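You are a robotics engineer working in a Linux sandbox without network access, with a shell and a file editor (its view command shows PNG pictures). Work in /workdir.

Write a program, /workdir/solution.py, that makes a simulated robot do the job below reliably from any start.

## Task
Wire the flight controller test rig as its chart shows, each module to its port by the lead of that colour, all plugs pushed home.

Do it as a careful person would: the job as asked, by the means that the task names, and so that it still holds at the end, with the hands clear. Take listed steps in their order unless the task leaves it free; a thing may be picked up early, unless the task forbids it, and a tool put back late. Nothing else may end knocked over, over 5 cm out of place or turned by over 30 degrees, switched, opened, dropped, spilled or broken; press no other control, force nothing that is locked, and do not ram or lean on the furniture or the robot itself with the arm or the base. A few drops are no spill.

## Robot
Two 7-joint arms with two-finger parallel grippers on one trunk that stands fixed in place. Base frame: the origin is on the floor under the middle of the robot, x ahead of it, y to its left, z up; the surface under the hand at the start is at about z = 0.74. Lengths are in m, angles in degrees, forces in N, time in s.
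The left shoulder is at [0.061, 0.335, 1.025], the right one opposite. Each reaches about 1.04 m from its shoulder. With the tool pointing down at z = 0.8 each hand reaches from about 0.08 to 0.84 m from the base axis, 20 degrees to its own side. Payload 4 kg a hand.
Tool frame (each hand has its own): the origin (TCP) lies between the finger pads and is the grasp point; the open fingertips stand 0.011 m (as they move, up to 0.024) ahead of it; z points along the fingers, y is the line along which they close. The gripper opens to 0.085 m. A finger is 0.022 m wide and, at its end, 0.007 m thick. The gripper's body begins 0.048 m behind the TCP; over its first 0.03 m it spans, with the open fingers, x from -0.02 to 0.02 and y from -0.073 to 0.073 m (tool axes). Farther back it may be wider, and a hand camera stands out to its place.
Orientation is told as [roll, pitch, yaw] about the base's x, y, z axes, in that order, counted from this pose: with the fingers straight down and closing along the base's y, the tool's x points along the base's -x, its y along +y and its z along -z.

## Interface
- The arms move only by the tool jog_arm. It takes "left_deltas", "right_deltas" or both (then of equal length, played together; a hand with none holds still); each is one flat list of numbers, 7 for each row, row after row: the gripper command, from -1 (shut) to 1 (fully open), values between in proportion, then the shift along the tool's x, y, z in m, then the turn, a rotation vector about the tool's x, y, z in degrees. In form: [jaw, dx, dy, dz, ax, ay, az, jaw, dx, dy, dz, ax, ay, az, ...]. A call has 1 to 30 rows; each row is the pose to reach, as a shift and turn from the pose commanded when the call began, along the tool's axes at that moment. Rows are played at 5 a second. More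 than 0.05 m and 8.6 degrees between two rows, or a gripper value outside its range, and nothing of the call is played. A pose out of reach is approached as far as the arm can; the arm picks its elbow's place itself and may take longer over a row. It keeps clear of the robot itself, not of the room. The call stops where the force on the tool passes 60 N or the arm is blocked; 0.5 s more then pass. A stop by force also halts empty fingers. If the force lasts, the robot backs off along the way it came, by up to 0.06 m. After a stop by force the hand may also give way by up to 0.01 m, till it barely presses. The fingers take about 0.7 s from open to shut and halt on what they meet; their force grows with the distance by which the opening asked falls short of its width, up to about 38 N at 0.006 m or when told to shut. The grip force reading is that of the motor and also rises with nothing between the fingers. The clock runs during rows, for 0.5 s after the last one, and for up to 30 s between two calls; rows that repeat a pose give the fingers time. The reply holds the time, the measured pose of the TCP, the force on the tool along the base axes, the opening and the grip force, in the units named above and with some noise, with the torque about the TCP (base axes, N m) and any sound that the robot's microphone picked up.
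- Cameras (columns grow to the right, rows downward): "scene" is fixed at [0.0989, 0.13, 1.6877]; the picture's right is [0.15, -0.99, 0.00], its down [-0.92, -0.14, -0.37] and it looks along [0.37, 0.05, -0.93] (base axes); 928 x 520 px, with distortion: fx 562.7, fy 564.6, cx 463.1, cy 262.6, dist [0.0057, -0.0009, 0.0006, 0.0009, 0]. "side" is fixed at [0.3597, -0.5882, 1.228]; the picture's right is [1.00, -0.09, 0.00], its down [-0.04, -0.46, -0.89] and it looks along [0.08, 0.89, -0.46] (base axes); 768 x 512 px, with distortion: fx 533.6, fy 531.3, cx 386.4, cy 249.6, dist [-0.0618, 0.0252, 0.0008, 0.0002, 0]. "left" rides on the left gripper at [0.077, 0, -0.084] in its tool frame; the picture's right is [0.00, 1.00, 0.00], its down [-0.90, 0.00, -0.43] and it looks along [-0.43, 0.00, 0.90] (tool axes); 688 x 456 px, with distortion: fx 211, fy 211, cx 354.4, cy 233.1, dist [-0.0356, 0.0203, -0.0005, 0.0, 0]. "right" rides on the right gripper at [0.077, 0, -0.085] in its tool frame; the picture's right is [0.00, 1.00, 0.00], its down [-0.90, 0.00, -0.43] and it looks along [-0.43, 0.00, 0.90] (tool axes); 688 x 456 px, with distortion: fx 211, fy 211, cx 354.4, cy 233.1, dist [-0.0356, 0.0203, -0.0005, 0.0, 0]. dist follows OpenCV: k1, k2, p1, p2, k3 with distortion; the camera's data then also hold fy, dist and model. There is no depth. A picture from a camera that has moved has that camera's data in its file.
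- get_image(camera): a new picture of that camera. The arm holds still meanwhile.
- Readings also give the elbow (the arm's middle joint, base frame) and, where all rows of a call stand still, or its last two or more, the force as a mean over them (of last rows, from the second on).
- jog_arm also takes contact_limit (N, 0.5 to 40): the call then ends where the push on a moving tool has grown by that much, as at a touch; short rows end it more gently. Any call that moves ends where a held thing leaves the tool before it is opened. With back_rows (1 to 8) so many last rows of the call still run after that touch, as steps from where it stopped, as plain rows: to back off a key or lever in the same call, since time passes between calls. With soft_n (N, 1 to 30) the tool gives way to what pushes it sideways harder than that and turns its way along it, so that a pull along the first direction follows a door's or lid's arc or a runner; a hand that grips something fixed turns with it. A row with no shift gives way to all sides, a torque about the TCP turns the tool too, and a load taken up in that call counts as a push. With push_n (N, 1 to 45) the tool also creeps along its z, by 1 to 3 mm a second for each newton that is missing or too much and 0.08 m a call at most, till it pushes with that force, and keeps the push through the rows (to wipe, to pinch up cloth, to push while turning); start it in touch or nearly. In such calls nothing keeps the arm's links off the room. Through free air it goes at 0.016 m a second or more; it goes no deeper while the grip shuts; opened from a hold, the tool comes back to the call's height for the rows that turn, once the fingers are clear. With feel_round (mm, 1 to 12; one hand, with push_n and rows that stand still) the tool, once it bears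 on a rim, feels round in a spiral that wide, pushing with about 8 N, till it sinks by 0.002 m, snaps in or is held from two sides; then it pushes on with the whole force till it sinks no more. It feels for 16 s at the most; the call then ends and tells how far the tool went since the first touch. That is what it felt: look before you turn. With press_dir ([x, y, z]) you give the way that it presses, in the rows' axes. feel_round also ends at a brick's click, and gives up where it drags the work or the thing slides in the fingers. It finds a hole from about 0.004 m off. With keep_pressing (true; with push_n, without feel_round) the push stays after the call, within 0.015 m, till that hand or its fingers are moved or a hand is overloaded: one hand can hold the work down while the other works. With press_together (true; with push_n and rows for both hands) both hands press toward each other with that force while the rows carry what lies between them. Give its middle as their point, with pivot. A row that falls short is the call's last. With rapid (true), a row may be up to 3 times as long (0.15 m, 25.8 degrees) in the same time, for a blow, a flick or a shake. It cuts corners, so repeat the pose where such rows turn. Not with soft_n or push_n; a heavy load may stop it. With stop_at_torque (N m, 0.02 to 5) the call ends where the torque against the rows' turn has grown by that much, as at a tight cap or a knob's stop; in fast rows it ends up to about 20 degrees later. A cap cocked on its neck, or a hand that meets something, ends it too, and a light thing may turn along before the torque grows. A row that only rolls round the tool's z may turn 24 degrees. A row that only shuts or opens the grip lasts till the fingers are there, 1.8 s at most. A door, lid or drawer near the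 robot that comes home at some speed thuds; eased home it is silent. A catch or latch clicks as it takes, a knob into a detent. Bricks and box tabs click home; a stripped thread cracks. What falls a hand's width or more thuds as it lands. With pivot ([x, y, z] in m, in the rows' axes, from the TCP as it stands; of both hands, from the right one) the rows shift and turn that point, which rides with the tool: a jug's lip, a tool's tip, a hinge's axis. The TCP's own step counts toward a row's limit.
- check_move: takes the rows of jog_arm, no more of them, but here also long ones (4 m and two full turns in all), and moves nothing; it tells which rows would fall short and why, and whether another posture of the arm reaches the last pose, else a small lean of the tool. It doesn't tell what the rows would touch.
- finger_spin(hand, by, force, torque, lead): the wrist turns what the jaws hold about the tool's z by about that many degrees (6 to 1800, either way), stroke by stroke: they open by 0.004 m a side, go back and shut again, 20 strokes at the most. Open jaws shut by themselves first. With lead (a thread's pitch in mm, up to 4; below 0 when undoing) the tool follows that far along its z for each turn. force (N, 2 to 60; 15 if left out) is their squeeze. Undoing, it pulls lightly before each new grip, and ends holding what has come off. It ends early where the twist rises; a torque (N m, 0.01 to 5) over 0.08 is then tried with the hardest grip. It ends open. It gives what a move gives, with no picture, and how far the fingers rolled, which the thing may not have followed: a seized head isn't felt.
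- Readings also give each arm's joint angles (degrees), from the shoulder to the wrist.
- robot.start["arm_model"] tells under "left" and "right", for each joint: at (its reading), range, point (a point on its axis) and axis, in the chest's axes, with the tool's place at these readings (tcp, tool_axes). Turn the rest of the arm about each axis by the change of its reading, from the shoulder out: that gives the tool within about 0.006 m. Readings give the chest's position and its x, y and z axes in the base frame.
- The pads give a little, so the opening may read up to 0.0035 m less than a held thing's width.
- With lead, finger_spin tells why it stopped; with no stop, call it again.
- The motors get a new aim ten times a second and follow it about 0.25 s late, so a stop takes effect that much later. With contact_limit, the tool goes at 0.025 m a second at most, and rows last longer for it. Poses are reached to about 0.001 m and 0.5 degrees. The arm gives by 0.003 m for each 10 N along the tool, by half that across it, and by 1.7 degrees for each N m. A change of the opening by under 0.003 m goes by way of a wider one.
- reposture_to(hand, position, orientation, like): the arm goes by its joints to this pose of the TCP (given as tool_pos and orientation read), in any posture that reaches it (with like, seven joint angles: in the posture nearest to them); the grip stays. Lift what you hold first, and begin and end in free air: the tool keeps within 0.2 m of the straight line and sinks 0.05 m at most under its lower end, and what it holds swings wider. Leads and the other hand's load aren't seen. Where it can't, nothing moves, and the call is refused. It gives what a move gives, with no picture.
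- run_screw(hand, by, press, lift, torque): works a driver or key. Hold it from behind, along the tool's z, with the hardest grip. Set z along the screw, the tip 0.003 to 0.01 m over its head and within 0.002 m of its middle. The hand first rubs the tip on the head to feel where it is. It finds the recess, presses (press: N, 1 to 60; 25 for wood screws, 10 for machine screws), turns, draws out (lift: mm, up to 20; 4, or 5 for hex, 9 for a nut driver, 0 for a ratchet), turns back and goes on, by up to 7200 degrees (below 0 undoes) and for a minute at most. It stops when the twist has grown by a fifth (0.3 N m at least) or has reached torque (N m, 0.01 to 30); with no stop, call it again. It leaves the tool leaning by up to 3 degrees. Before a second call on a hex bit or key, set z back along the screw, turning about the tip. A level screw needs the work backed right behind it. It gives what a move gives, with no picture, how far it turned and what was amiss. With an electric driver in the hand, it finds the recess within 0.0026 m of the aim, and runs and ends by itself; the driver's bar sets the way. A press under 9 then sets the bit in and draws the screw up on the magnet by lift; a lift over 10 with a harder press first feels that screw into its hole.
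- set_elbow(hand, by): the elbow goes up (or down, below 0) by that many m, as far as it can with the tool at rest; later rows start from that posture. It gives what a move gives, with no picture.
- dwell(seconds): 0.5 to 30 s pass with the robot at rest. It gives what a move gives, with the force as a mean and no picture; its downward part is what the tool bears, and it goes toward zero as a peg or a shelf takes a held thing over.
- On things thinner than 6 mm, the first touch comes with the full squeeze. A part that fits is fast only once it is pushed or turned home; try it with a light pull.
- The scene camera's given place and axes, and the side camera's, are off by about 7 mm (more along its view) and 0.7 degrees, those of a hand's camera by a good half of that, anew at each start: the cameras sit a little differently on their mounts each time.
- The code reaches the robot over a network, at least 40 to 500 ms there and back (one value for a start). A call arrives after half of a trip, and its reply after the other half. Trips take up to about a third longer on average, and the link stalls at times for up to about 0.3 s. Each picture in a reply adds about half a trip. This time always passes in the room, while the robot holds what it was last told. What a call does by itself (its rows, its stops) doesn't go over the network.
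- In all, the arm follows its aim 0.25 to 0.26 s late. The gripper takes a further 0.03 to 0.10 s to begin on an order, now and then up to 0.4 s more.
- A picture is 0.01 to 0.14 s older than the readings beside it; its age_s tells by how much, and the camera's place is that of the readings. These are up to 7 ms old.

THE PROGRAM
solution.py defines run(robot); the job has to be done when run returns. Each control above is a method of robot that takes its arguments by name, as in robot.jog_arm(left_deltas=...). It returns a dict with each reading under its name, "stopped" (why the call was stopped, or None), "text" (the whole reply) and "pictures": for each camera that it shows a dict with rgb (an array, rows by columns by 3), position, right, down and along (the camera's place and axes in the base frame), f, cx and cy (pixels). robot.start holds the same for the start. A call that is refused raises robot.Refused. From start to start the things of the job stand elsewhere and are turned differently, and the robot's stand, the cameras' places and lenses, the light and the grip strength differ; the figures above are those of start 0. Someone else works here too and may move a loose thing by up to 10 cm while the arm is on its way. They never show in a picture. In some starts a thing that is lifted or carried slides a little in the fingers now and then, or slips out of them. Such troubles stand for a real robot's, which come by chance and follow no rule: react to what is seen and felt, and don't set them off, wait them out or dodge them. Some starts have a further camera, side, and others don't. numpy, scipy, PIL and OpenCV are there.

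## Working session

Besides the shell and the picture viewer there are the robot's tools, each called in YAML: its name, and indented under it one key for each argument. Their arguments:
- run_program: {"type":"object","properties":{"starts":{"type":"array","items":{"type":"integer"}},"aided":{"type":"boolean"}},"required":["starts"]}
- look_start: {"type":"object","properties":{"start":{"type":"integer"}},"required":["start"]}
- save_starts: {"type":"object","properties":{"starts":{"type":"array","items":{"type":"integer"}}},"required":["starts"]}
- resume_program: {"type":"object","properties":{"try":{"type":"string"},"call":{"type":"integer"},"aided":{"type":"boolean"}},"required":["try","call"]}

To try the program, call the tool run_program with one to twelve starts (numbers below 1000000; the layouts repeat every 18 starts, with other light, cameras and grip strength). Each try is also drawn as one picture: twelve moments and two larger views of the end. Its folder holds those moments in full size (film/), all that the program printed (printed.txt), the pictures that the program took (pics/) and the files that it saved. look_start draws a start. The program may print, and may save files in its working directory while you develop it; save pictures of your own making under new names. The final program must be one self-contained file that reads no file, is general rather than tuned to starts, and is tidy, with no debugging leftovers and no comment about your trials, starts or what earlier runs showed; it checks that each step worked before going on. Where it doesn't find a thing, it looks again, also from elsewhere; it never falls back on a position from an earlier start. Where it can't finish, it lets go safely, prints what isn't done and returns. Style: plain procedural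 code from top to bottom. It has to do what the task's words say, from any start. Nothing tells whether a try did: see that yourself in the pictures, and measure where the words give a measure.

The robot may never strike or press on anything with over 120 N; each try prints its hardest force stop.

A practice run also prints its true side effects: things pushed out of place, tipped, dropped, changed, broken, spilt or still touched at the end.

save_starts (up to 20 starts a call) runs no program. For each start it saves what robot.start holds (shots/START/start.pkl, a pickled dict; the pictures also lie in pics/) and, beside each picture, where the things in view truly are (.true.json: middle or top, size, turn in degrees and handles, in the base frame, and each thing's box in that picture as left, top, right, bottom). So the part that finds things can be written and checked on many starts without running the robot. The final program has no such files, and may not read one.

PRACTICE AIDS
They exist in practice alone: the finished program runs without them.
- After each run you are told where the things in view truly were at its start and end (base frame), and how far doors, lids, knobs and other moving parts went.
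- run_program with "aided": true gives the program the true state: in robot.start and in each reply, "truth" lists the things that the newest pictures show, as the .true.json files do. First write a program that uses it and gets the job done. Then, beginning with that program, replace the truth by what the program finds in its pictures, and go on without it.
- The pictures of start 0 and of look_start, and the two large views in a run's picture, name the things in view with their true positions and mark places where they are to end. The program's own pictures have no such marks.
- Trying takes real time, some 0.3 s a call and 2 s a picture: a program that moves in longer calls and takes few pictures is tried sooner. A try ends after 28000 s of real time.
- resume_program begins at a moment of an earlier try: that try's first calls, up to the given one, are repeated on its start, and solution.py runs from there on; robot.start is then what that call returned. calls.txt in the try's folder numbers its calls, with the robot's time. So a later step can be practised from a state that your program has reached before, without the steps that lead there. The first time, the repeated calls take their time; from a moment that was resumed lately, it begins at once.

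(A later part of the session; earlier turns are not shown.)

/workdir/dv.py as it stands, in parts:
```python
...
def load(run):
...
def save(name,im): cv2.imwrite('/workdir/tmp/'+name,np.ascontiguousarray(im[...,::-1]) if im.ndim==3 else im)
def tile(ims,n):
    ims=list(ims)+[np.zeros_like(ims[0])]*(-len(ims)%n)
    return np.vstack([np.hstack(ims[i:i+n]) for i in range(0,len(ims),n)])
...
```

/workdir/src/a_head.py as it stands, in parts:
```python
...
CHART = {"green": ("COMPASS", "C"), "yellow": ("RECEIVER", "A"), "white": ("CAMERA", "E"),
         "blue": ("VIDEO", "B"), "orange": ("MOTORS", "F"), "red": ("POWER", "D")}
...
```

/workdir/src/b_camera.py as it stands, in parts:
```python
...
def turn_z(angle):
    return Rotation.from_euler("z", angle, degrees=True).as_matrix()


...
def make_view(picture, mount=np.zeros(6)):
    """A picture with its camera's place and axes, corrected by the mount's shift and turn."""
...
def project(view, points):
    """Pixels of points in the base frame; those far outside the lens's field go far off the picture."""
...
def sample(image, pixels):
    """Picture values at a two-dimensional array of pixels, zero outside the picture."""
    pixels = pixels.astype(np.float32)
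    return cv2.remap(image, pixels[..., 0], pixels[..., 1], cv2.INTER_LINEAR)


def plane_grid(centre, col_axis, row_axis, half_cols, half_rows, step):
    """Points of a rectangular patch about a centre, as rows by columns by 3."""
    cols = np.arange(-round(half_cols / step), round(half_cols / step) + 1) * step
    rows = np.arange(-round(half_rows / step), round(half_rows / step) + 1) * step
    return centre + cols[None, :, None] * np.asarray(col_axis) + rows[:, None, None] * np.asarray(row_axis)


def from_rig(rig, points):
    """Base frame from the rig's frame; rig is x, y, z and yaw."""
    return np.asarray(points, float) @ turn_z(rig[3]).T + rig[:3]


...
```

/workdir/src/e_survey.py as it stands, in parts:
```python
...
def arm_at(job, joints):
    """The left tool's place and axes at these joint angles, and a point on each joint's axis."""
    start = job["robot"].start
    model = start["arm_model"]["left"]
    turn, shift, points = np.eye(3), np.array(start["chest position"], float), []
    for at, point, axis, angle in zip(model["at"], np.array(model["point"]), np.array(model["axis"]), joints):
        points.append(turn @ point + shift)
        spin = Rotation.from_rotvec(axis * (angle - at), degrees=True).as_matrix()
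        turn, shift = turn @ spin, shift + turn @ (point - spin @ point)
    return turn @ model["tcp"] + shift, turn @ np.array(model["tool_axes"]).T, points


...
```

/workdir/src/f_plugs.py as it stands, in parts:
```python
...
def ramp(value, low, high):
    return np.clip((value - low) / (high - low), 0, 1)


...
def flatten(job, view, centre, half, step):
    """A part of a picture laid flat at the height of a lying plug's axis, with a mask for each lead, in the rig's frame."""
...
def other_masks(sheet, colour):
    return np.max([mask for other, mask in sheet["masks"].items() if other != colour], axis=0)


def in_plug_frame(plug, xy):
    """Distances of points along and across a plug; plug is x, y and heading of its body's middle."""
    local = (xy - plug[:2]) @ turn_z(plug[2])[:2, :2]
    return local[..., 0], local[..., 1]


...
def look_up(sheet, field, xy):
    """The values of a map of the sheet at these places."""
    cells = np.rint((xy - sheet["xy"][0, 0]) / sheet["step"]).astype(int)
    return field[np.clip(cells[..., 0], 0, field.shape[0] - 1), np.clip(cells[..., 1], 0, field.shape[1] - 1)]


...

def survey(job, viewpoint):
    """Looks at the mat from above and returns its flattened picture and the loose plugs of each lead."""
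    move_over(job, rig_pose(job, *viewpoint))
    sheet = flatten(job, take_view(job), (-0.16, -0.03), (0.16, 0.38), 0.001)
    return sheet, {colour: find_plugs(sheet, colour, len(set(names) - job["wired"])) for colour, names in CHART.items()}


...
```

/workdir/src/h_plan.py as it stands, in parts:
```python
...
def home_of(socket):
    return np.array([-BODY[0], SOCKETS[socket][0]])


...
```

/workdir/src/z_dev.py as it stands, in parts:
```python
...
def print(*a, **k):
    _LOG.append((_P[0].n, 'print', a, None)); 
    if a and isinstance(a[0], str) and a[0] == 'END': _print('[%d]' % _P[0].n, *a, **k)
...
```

View /workdir/tmp/m.png

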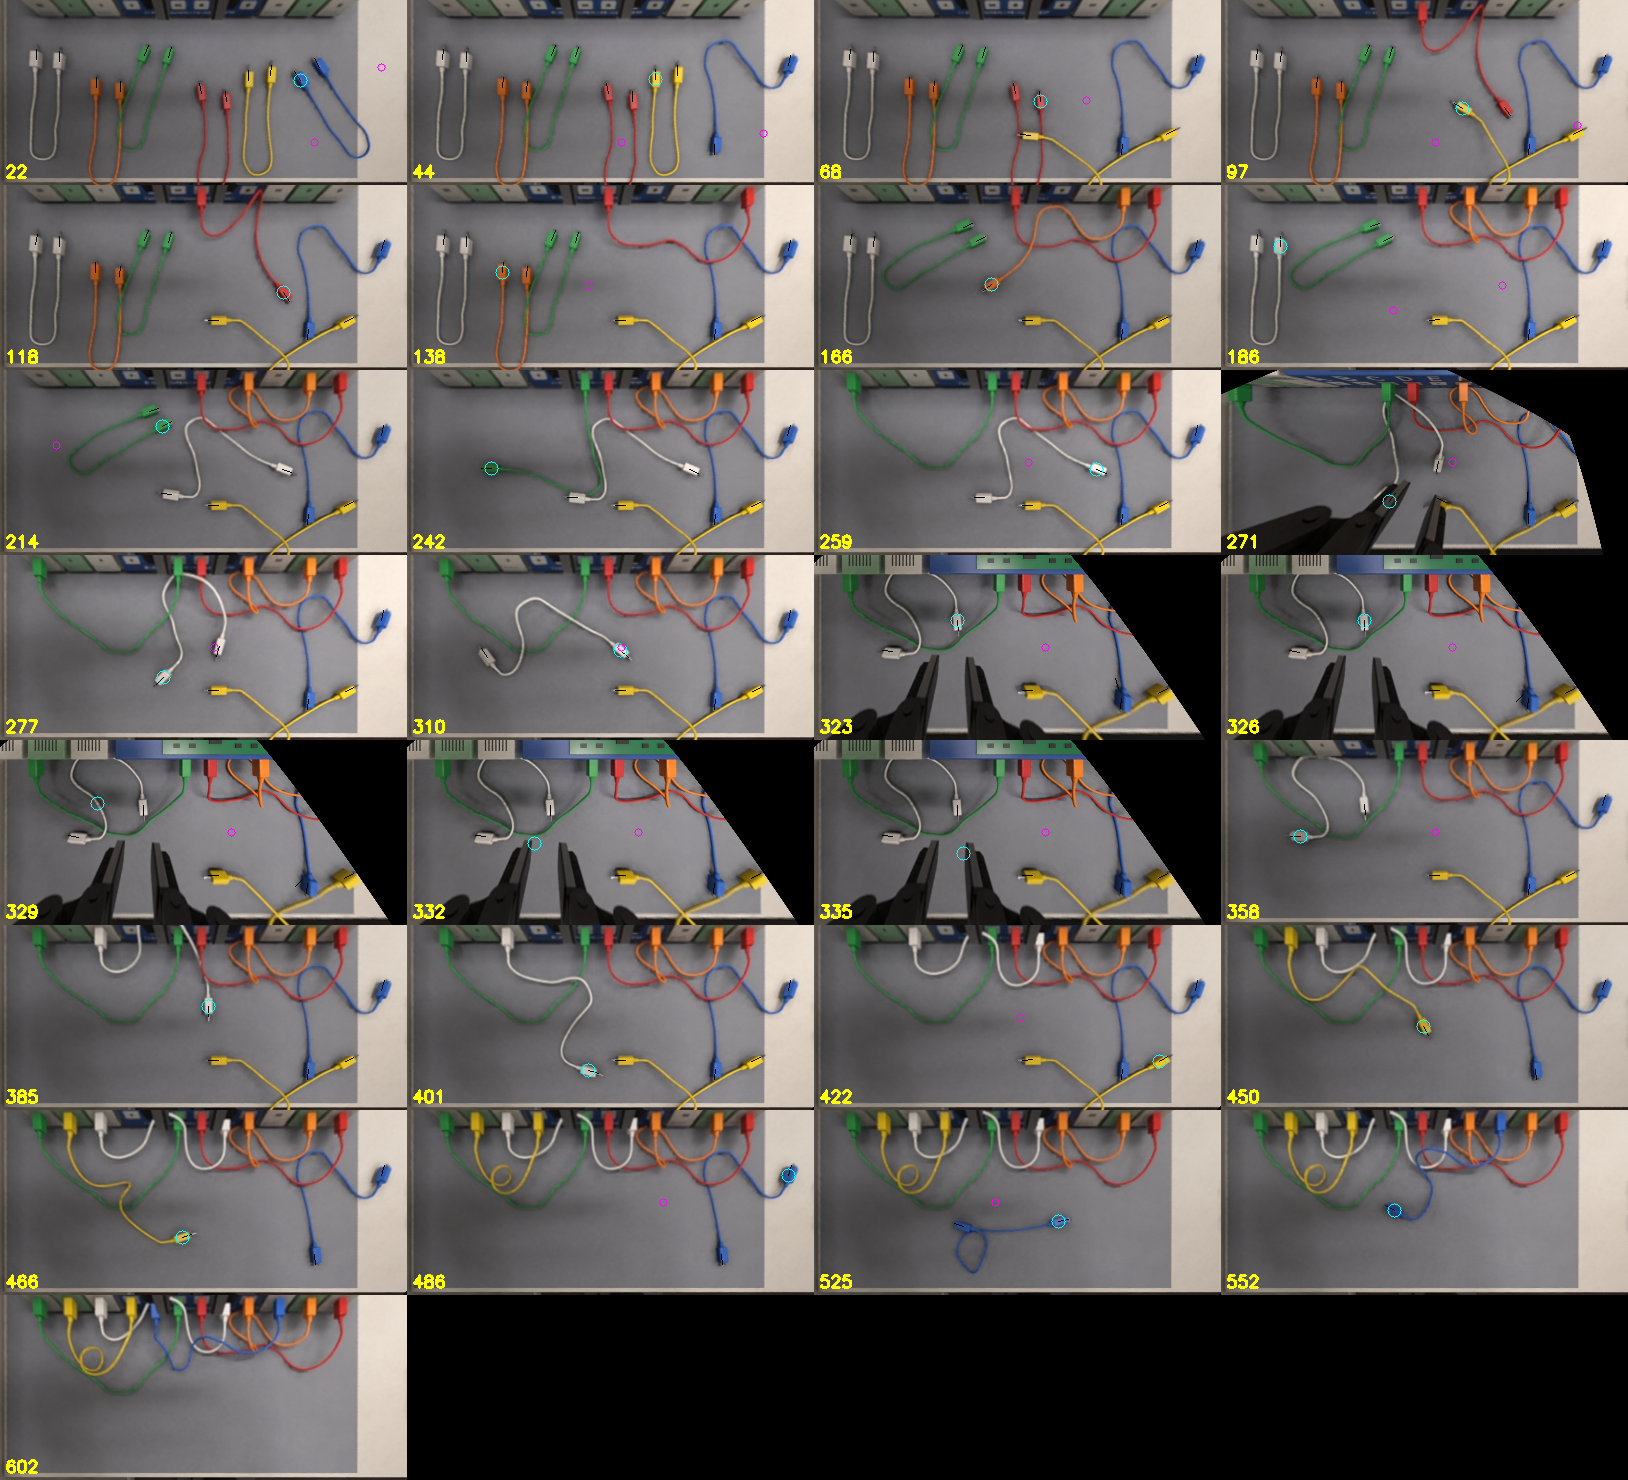

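```bash
cd /workdir && cat dv.py | head -40; cat > t25.py <<'E'
from dv import *
ims=[]
for run in sys.argv[1:]:
    L,pics,rig,mount=load(run)
    mv=[(n,kw[1]) for n,name,kw,e in L if name=='print' and kw[0]=='move']
    last=None
    for p in pics:
        if p['position'][2]>1.17 and p['n']>22:
            m=[m for n,m in mv if n<=p['n']][-1]
            if m is last:
                im=np.ascontiguousarray(p['rgb'][150:456,230:480]); cv2.putText(im,f"{p['n']} {m['colour']}",(5,20),0,0.55,(255,255,0),2); ims.append(im)
            last=m
save('m.png',tile(ims[:12],6))
E
python3 t25.py 013_start10
```

```text
import pickle,glob,time,sys,os
def _load():
    files=sorted(f for f in glob.glob('/workdir/src/[a-w]_*.py'))
    return ''.join(open(f).read() for f in files)
exec(_load())
np.set_printoptions(precision=4,suppress=True,linewidth=200)
def load(run):
    L=pickle.load(open(f'/workdir/runs/{run}/log.pkl','rb'))
    pics=[];rig=mount=None;last=None
    for n,name,kw,e in L:
        if name=='print':
            if kw and isinstance(kw[0],str) and kw[0]=='rig': rig,mount=kw[1],kw[3]
        elif e.get('pictures'):
            for c,p in e['pictures'].items():
                p=dict(p); p['rgb']=cv2.imdecode(p['rgb'],1); p['n']=n; p['truth']=e.get('truth'); p['last']=last; p['cam']=c; pics.append(p)
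        elif 'left_tool_pos' in e: last=e
    return L,pics,rig,mount
def ortho(view,rig,step=0.001,z=0.0065):
    g=plane_grid(from_rig(rig,[-0.15,0,z]),-turn_z(rig[3])[:,1],-turn_z(rig[3])[:,0],0.38,0.2,step)
    return sample(view['rgb'],project(view,g))
def save(name,im): cv2.imwrite('/workdir/tmp/'+name,np.ascontiguousarray(im[...,::-1]) if im.ndim==3 else im)
def tile(ims,n):
    ims=list(ims)+[np.zeros_like(ims[0])]*(-len(ims)%n)
    return np.vstack([np.hstack(ims[i:i+n]) for i in range(0,len(ims),n)])
SET=['008_start0','007_start1','008_start2','007_start3']+[f'008_start{i}' for i in range(4,10)]
```

View /workdir/tmp/m.png

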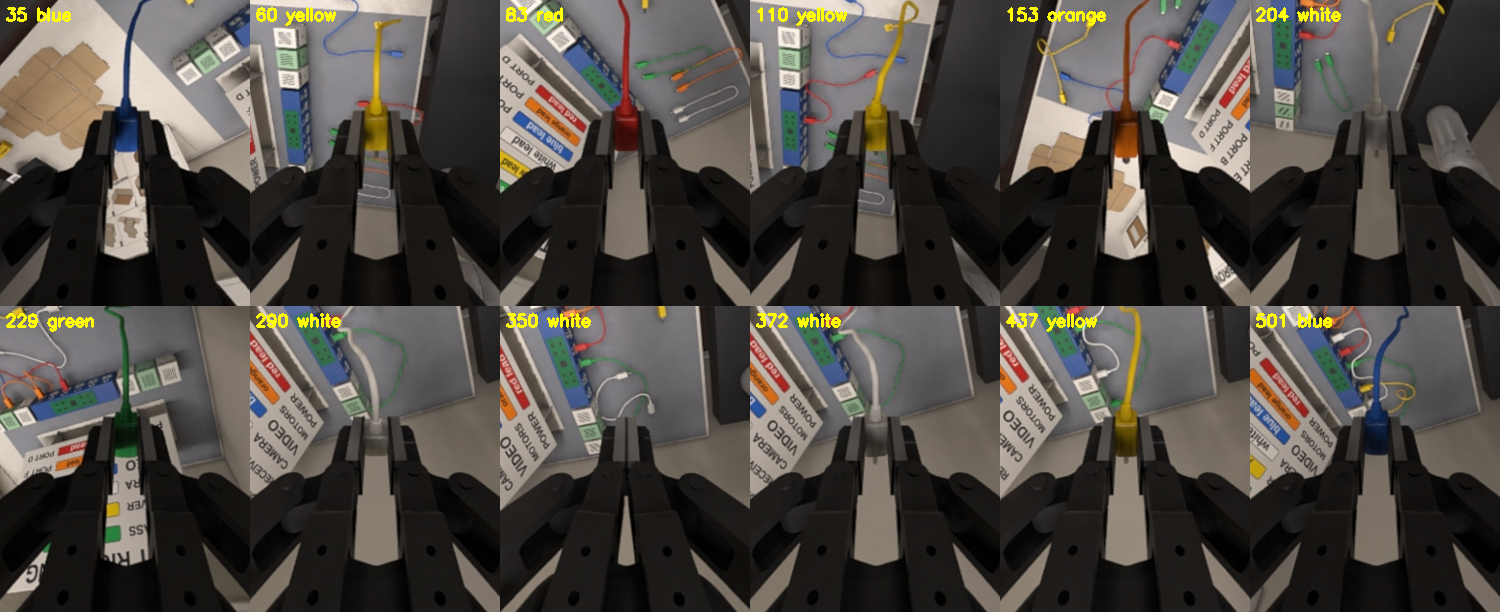

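```bash
cd /workdir && mkdir -p old/v013 && cp src/*.py old/v013/ && python3 - <<'E'
s=open('src/f_plugs.py').read()
s=s.replace('''def survey(job, viewpoint):''','''def follow_cable(sheet, colour, plug):
    """The likeliest course of the cable from a lying plug's tail: places and headings, 5 mm apart."""
    mask = cv2.GaussianBlur(sheet["masks"][colour], (0, 0), 0.0012 / sheet["step"])
    support = np.maximum(ramp(mask, 0.05, 0.5), 0.3 * np.maximum(other_masks(sheet, colour), ~sheet["known"]))
    bends = np.array([-30, -18, -8, 0, 8, 18, 30])
    courses, scores = np.array([[[*(plug[:2] - 0.02 * turn_z(plug[2])[:2, 0]), plug[2] + 180]]]), np.zeros(1)
    for _ in range(62):
        headings = courses[:, -1, 2:] + bends
        places = courses[:, -1:, :2] + 0.005 * np.dstack([np.cos(np.radians(headings)), np.sin(np.radians(headings))])
        ends = np.dstack([places, headings]).reshape(-1, 3)
        scores = (scores[:, None] + look_up(sheet, support, places) - (bends / 45) ** 2).ravel()
        order = np.argsort(-scores)
        kept = order[np.sort(np.unique(np.rint(ends[order] / [0.003, 0.003, 16]), axis=0, return_index=True)[1])[:400]]
        courses, scores = np.concatenate([courses[kept // len(bends)], ends[kept, None]], axis=1), scores[kept]
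    return courses[0]


def survey(job, viewpoint):''')
open('src/f_plugs.py','w').write(s)
E
cat > t26.py <<'E'
from dv import *
ims=[]; tot=bad=0
for run in sys.argv[1:]:
    L,pics,rig,mount=load(run)
    st={n:kw for n,name,kw,e in L if name=='print' and kw[0]=='state'}
    seen=[]
    for p in pics:
        if p['n'] not in st or p['position'][2]<0.99 or abs(p['right'][0])>0.3 or p['n']>900: continue
        job={'rig':rig,'mount':mount,'wired':st[p['n']][1]}; v=make_view(p,mount)
        sheet=flatten(job,v,(-0.16,-0.03),(0.16,0.38),0.001); loose=st[p['n']][3]
        for c,pl in loose.items():
            if not len(pl) or any(c==c2 and len(pl)==len(q) and np.abs(np.array(pl)[:,:2].sum(0)-np.array(q)[:,:2].sum(0)).max()<0.008 for c2,q in seen): continue
            seen.append((c,pl)); pl=[q for q in pl if q[3]<0.3]
            if not pl: continue
            t=time.time(); cs=[follow_cable(sheet,c,q) for q in pl]; t=time.time()-t
            turns=[q[-1,2]-q[0,2] for q in cs]
            ends=[q[:2] for q in pl]+[home_of(n) for n in CHART[c] if n in job['wired']]
            C=sheet['xy'][sheet['masks'][c]>0.5].mean(0)
            cen=np.sign(np.cross(C-ends[0],ends[1]-ends[0])) if len(ends)>1 else 0
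            ok=np.sign(turns[0])==cen and (len(pl)<2 or turns[0]*turns[1]<0) and min(map(abs,turns))>40
            tot+=1
            if not ok:
                bad+=1; step=0.0016
                g=plane_grid(from_rig(rig,[-0.15,C[1],0.0065]),[0,-1,0],[-1,0,0],0.17,0.17,step); im=np.ascontiguousarray(sample(v['rgb'],project(v,g)))
                px=lambda q:(int(round((C[1]+0.17-q[1])/step)),int(round((0.02-q[0])/step)))
                for q,col in zip(cs,((255,0,255),(0,255,255))):
                    for r in q[::2]: cv2.circle(im,px(r),1 if col[0] else 0,col,-1)
                    cv2.circle(im,px(q[0]),4,col,1)
                cv2.putText(im,f"{run[1:3]}.{run[9:]} {p['n']} {c[0]} {[int(x) for x in turns]} {int(cen)}",(3,im.shape[0]-6),0,0.42,(0,0,0),1); ims.append(im)
print(tot,bad,t)
save('m.png',tile(ims[:42],7))
E
python3 t26.py 013_start0 013_start1 013_start3 013_start5 013_start8 013_start10 013_start14 013_start17 2>&1 | tail -3
```

```text
/workdir/t26.py:19: DeprecationWarning: Arrays of 2-dimensional vectors are deprecated. Use arrays of 3-dimensional vectors instead. (deprecated in NumPy 2.0)
  cen=np.sign(np.cross(C-ends[0],ends[1]-ends[0])) if len(ends)>1 else 0
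165 66 0.5180830955505371
```

View /workdir/tmp/m.png

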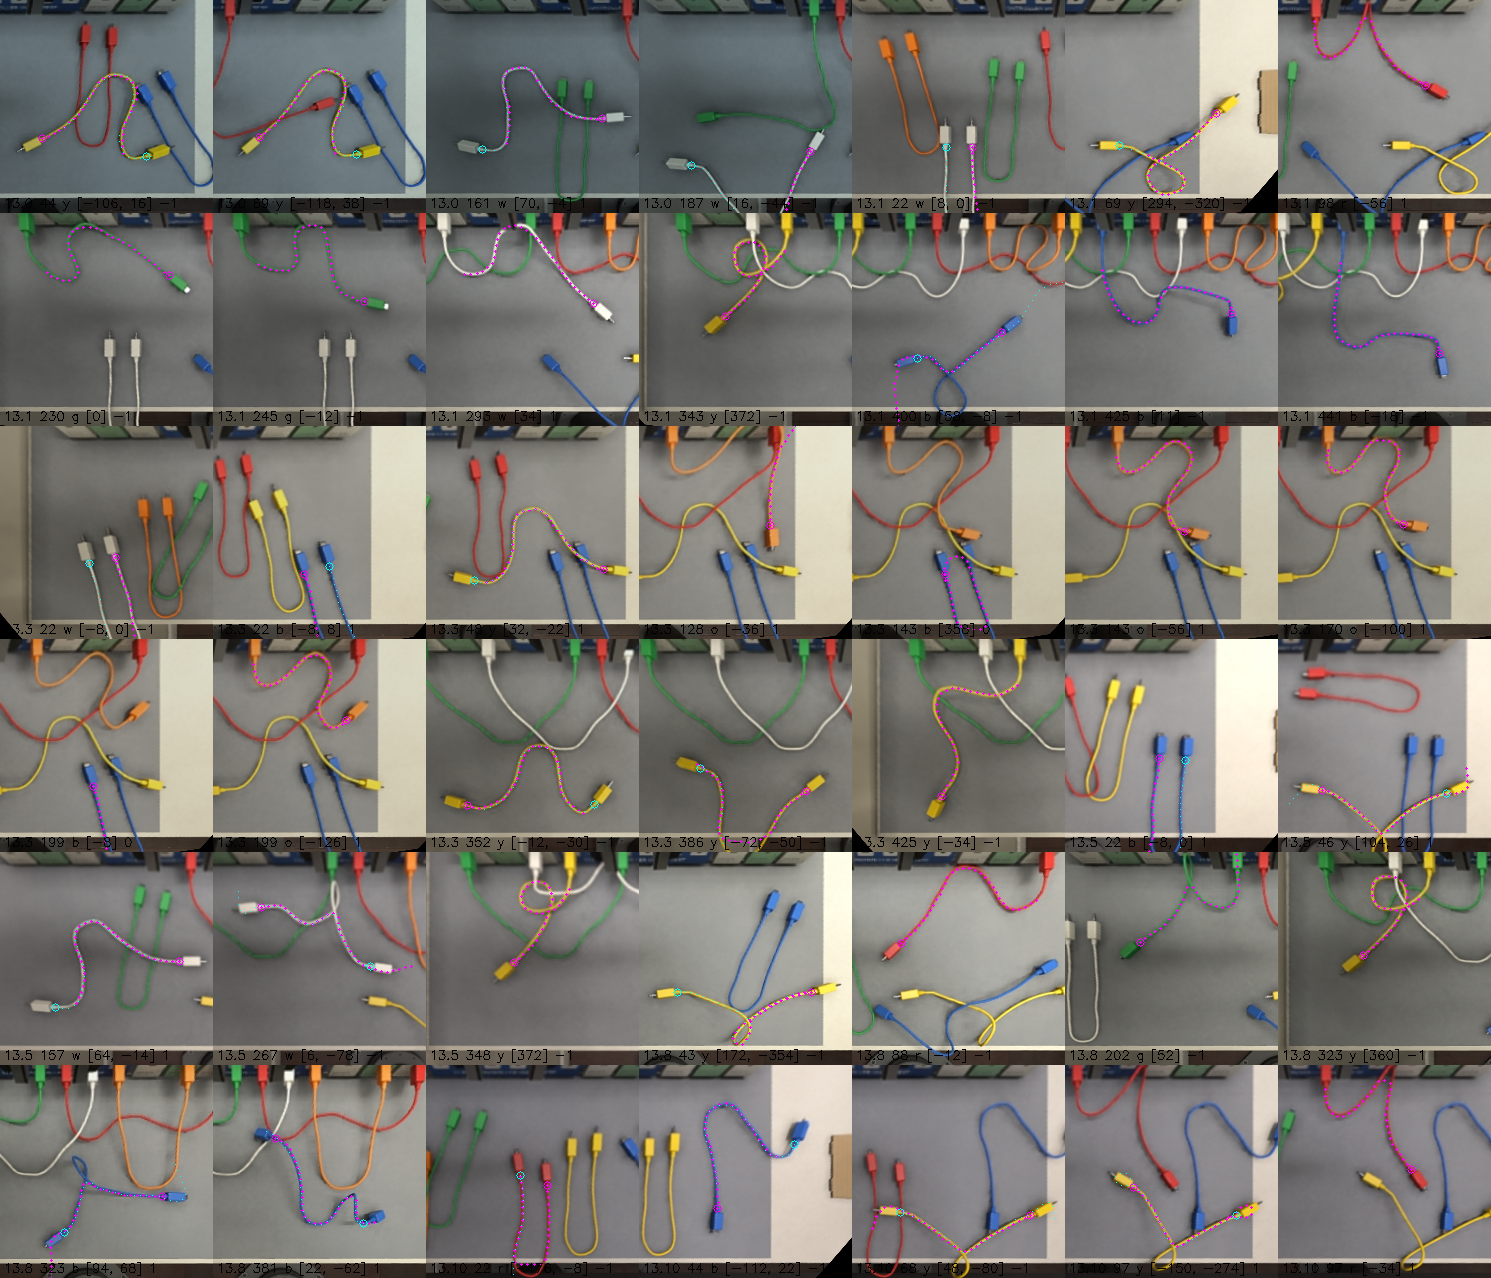

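```bash
cd /workdir && grep -n "TAUT" old/v012/a_head.py; cat > t27.py <<'E'
from dv import *
ims=[]
for run in sys.argv[1:]:
    L,pics,rig,mount=load(run)
    st={n:kw for n,name,kw,e in L if name=='print' and kw[0]=='state'}; mv={n:kw[1] for n,name,kw,e in L if name=='print' and kw[0]=='move'}
    lay={n:kw for n,name,kw,e in L if name=='print' and kw[0]=='laying'}; wd={n:kw[1] for n,name,kw,e in L if name=='print' and kw[0]=='width'}
    ps=[p for p in pics if p['n'] in st]; flown=set()
    for p,q in zip(ps,ps[1:]):
        m=mv.get(p['n']); 
        if not m or m['landing'] is None: continue
        la=[kw for n,kw in lay.items() if p['n']<n<q['n']]
        if not la: continue
        c=m['colour']; pl=st[p['n']][3][c]
        if c in flown or len(pl)<2: continue
        flown.add(c)
        held=m['grip']['target']; other=max(pl,key=lambda o:np.linalg.norm(o[:2]-held[:2]))
        side=-np.sign(in_plug_frame(held,other[:2])[1])
        if side*la[0][1]<0: continue
        v=make_view(q,mount); step=0.0016; end=home_of(m['socket']) if m['socket'] else m['spot'][:2]; C=(end+m['landing'])/2
        g=plane_grid(from_rig(rig,[-0.165,C[1],0.0065]),[0,-1,0],[-1,0,0],0.2,0.185,step); im=np.ascontiguousarray(sample(v['rgb'],project(v,g)))
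        cv2.putText(im,f"{run[9:]} {p['n']} {c} L{la[0][1]}/{la[0][2]}",(3,50),0,0.45,(0,0,0),1); ims.append(im)
save('m.png',tile(ims[:30],6))
E
python3 t27.py 013_start0 013_start1 013_start3 013_start5 013_start8 013_start10 013_start14 013_start17 2>&1 | tail -3
```

```text
33:LEG, TAUT = 0.178, 0.29
```

View /workdir/tmp/m.png

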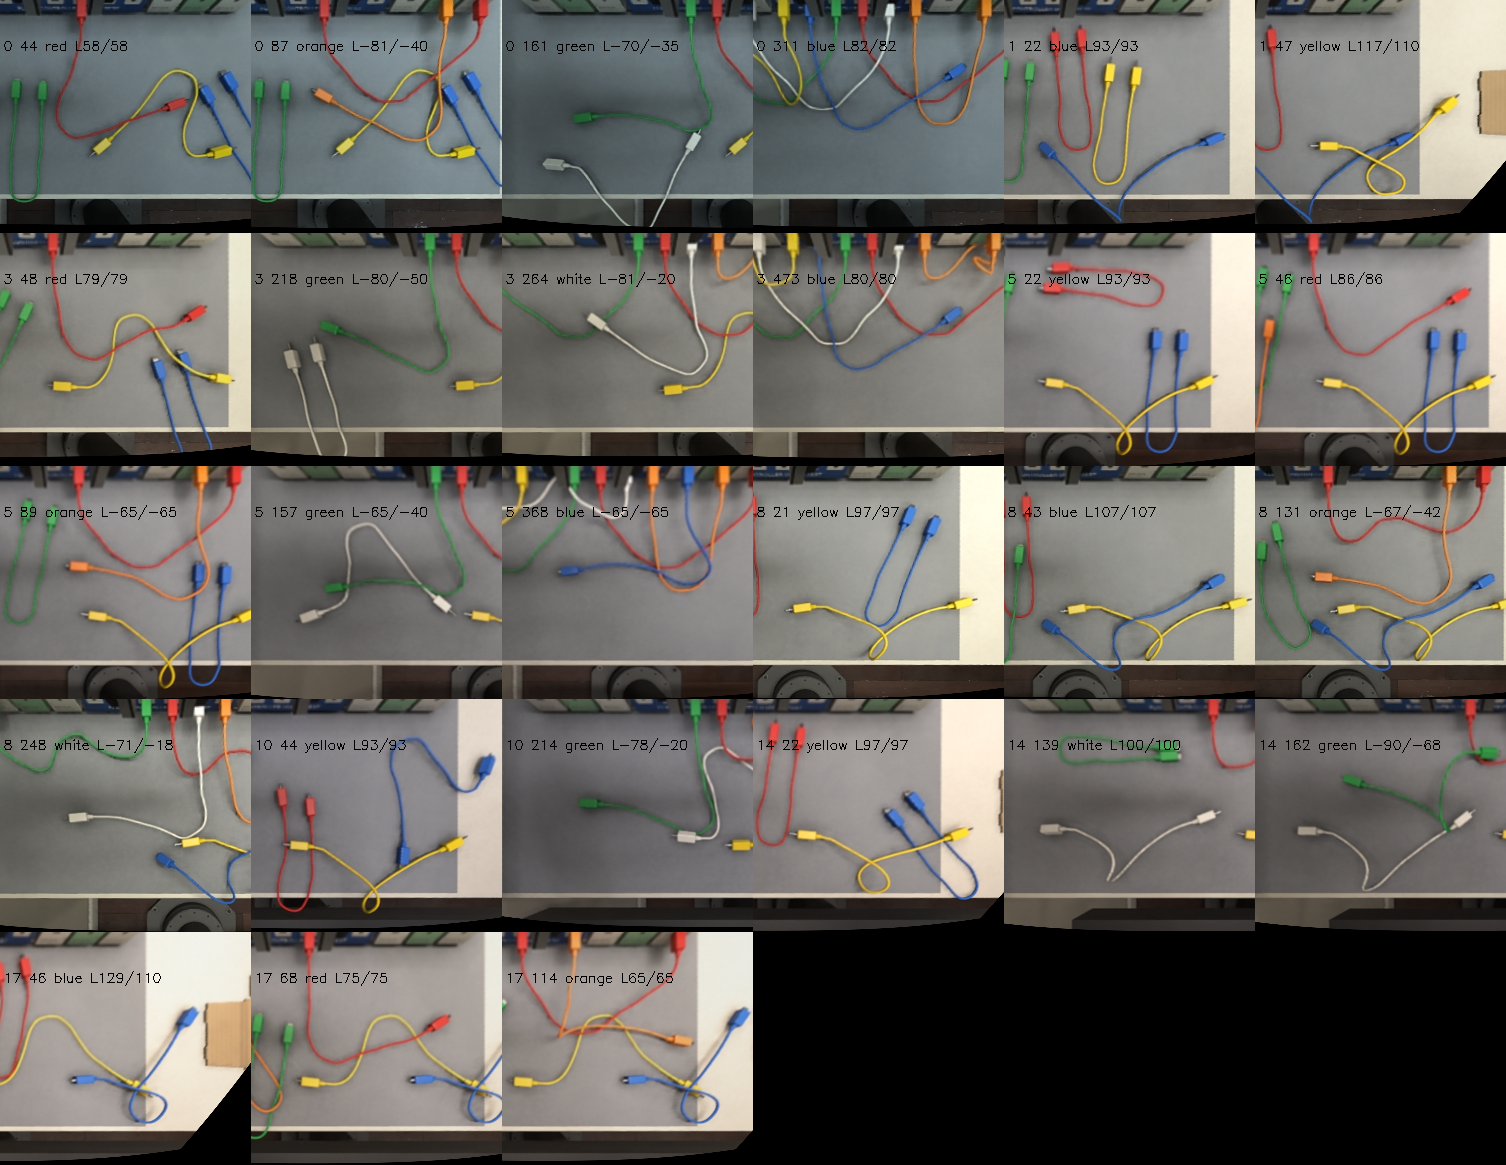

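```bash
cd /workdir && cp old/v013/f_plugs.py src/f_plugs.py && cat src/b_camera.py | head -30; cat src/z_dev.py; cat build.sh; python3 lg.py 013_start3 | grep -n "REACH" | cut -c1-420; cat fake.py; cat t24.py
```

```text
# ---------------------------------------------------------------- geometry and cameras

def attitude(roll, pitch, yaw):
    """The tool's axes (columns) for an orientation as the robot tells it."""
    return Rotation.from_euler("xyz", [roll, pitch, yaw], degrees=True).as_matrix() @ DOWN


def turn_z(angle):
    return Rotation.from_euler("z", angle, degrees=True).as_matrix()


def wrap(angle):
    return (np.asarray(angle) + 180.0) % 360.0 - 180.0


def make_view(picture, mount=np.zeros(6)):
    """A picture with its camera's place and axes, corrected by the mount's shift and turn."""
    axes = np.array([picture["right"], picture["down"], picture["along"]], float).T
    return {"rgb": picture["rgb"], "origin": np.array(picture["position"], float) + axes @ mount[:3],
            "axes": axes @ Rotation.from_rotvec(mount[3:]).as_matrix(),
            "f": np.array([picture["f"], picture.get("fy", picture["f"])], float),
            "c": np.array([picture["cx"], picture["cy"]], float),
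            "dist": np.array(picture.get("dist", np.zeros(5)), float)}


def project(view, points):
    """Pixels of points in the base frame; those far outside the lens's field go far off the picture."""
    cam = (np.asarray(points, float) - view["origin"]) @ view["axes"]
    depth = np.maximum(cam[..., 2], 1e-6)
    x, y = cam[..., 0] / depth, cam[..., 1] / depth


import pickle as _pickle, time as _time, traceback as _tb
_LOG = []
_MODEL = {"left": {'at': [12.87, 9.65, 28.94, 92.46, -4.74, 79.1, -163.39], 'range': [[-175.0, 175.0], [-126.0, 126.0], [-175.0, 175.0], [2.0, 145.0], [-175.0, 175.0], [-117.0, 117.0], [-175.0, 175.0]], 'point': [[0.06, 0.33, -0.1284], [0.0612, 0.3352, 0.0], [0.097, 0.3336, 0.2074], [0.1331, 0.3196, 0.4143], [0.3309, 0.3721, 0.3744], [0.4307, 0.4017, 0.3544], [0.4307, 0.4015, 0.1869]], 'axis': [[0.0, 0.0, -1.0], [0.2227, 0.9749, 0.0], [0.1634, -0.0373, 0.9858], [-0.2702, 0.9594, 0.0811], [0.9409, 0.281, -0.189], [-0.2861, 0.9582, 0.0], [0.0001, 0.0, -1.0]], 'slides': [False, False, False, False, False, False, False], 'tcp': [0.4308, 0.4015, 0.0449], 'tool_axes': [[-1.0, -0.0003, -0.0001], [-0.0003, 1.0, 0.0], [0.0001, 0.0, -1.0]]}}
class _Proxy:
    def __init__(self, robot):
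        self._r = robot; self.start = robot.start; self.Refused = robot.Refused; self.n = 0
        if 'arm_model' not in self.start: self.start = dict(self.start, arm_model=_MODEL)
    def __getattr__(self, name):
        f = getattr(self._r, name)
        def call(**kw):
            self.n += 1
            try:
                r = f(**kw)
            except Exception as e:
                _LOG.append((self.n, name, kw, {'refused': str(e)})); print('REFUSED', name, str(e)[:300]); raise
            e = dict(r)
            if e.get('pictures'):
                e['pictures'] = {c: {k: (cv2.imencode('.png', v, [cv2.IMWRITE_PNG_COMPRESSION, 1])[1] if k == 'rgb' else v) for k, v in p.items()} for c, p in e['pictures'].items()}
            _LOG.append((self.n, name, kw, e))
            if r.get('truth'): self.truth = r['truth']
            return r
        return call
_run = run
_print = print
def print(*a, **k):
    _LOG.append((_P[0].n, 'print', a, None)); 
    if a and isinstance(a[0], str) and a[0] == 'END': _print('[%d]' % _P[0].n, *a, **k)
_P = [None]
def run(robot):
    _P[0] = _Proxy(robot); t = _time.time()
    np.set_printoptions(precision=4, suppress=True, linewidth=200)
    try:
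        _run(_P[0])
    except Exception:
        _print(_tb.format_exc())
    finally:
        _pickle.dump(_LOG, open('log.pkl', 'wb')); _print('real time', round(_time.time() - t))
#!/bin/bash
cd /workdir
if [ "$1" = final ]; then cat src/[a-w]_*.py src/x_run.py > solution.py; else cat src/[a-w]_*.py src/${1:-x_run}.py src/z_dev.py > solution.py; fi
python3 -c "import ast;ast.parse(open('solution.py').read())" && wc -l solution.py
14:314 MISS b1 Y(213,-287,-103)>A/(150,225) c1 L-55/-21 gap12.0 NOSNAP gap5.5 NOSNAP !!348:REACH[26.5, 28.9, 5.3, 145.0, 174.7, 0.1, -16.7] land+90,-12,h72
import dv,sim,kin,copy,inspect
from dv import *
exec(open('src/x_run.py').read(),dv.__dict__)
class Fake:
    Refused=KeyError
    start={'arm_model':{'left':sim.M},'chest position':sim.C}
    def __init__(s,q): s.q=np.radians(q); s.Q=[]; s.w=0.024; s.bad=[]; s.rep=[]; s.tag=[]
    def reading(s,text=''):
        p,R=sim.fk(s.q)[:2]
        return {'left_tool_pos':p,'left_orientation':Rotation.from_matrix(R@DOWN).as_euler('xyz',degrees=True),'left_joint angles':np.degrees(s.q),'stopped':None,'text':text,'left_grip_width':s.w}
    def jog_arm(s,left_deltas,**o):
        p0,R0=sim.fk(s.q)[:2]; rows=np.array(left_deltas).reshape(-1,7); f=sys._getframe(3)
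        for r in rows:
            p,R=p0+R0@r[1:4],R0@Rotation.from_rotvec(r[4:],degrees=True).as_matrix()
            s.q=sim.step(s.q,p,R,it=2); s.Q.append(s.q); s.tag.append(f.f_code.co_name[:3]+str(round(f.f_locals.get('step',0)*1000)))
        e=np.linalg.norm(sim.fk(s.q)[0]-p)
        if e>0.003: s.bad.append(f'{e:.3f}@{p.round(2)}')
        s.w=0.014 if rows[0,0]<-0.9 else 0.024
        return s.reading('heard: snap' if o.get('contact_limit')==18 else '')
    def reposture_to(s,hand,position,orientation,like):
        q=sim.step(np.radians(like),np.array(position),attitude(*orientation),it=6)
        s.rep.append((sys._getframe(3).f_code.co_name,sys._getframe(3).f_locals.get('step',0) if sys._getframe(3).f_locals.get('step',0) in (0.025,0.02,0.015) else 'cross',np.degrees(np.abs(q-s.q).max()),np.linalg.norm(sim.fk((q+s.q)/2)[0]-position))); s.q=q; return s.reading()
dv.print=lambda *a:None
dv.take_picture=lambda job:None
dv.aim_at_plug=lambda job,loose,move:(dv.hover(job,grip_pose(job,move['grip']['target'],move['grip'])),move['grip'])[1]
def warn(R,n0):
    D=np.degrees(R.Q[n0:]); T=R.tag[n0:]; out=''
    for name,v,lim in (('j1',D[:,0],100),('j2',-D[:,1],-8),('j4',D[:,3],143),('j4<',-D[:,3],-15),('j5',D[:,4],173),('j6',-D[:,5],114),('flip',D[:,5],-12),('j7',np.abs(D[:,6]),170)):
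        if v.max()>lim: out+=f' !{name}={abs(v.max()):.0f}@{T[v.argmax()][:7]}'
    return out
from fake import *
from collections import defaultdict
rng=np.random.default_rng(0); REP=defaultdict(list)
for x,y in ((0.4975,0.255),(0.4975,0.155),(0.6475,0.155),(0.6475,0.255)):
  print('layout',x,y)
  for colour,u,socket,land in (('white',0.26,'CAMERA',(-0.1,-0.03)),('white',0.26,'E',(-0.1,0.14)),('white',0.24,None,(-0.12,-0.24)),('orange',0.15,'MOTORS',(-0.12,-0.01)),('orange',0.15,'F',(-0.12,-0.27)),
        ('green',0.05,'C',(-0.1,0.21)),('green',0.05,'COMPASS',(-0.1,0.04)),('red',-0.06,'D',(-0.09,-0.24)),('red',-0.06,'POWER',(-0.1,-0.06)),('yellow',-0.16,None,(-0.2,-0.3)),('yellow',-0.2,'RECEIVER',(-0.13,-0.03)),('blue',-0.27,'VIDEO',(-0.15,-0.01)),('blue',-0.27,'B',(-0.12,-0.15))):
    job={'rig':np.array([x,y,0.74,0]),'wired':set(),'failed':[],'cleared':[],'heard':[],'opening':{'left':0.024},'held':None}
    R=job['robot']=Fake([82,28,90,103,151,-79,14]); job['reading']=R.reading()
    travel(job,[within_reach(rig_pose(job,*VIEWPOINTS[0]))]); ease_arm(job); R.rep=[]; n0=len(R.Q)
    d=rng.uniform(0.05,0.17); t=np.array([-d,u,rng.uniform(-25,25),0])
    sheet={'masks':{colour:np.ones((1,1))},'xy':np.array([[[-d-0.16,u]]])}
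    grip={'kind':'plug','target':t,'turn':0,'along':-0.0035,'tilt':7 if x>0.5 else 0,'lean':0}
    spot=np.array([-0.21,land[1]+0.22,40]) if colour!='white' else np.array([-0.15,-0.03,40])
    make_move(job,sheet,None,{'colour':colour,'grip':grip,'socket':socket,'landing':np.array(land),'spot':spot})
    travel(job,[above(pose(job)),within_reach(rig_pose(job,*VIEWPOINTS[0]))])
    P=np.array([sim.fk(q)[2] for q in R.Q[n0::3]]); S=[sim.swivel(q) for q in R.Q[n0::3]]
    print(' ',colour,socket,'sw %.0f..%.0f'%(min(S),max(S)),'wall',(y+0.34-P[:,[3,5],1].max(0)).round(2),warn(R,n0),R.bad[:2] or '')
    for a in R.rep: REP[a[:2]].append(a[2:])
for k,v in REP.items(): print(k,len(v),np.max(v,0).round(3))
```

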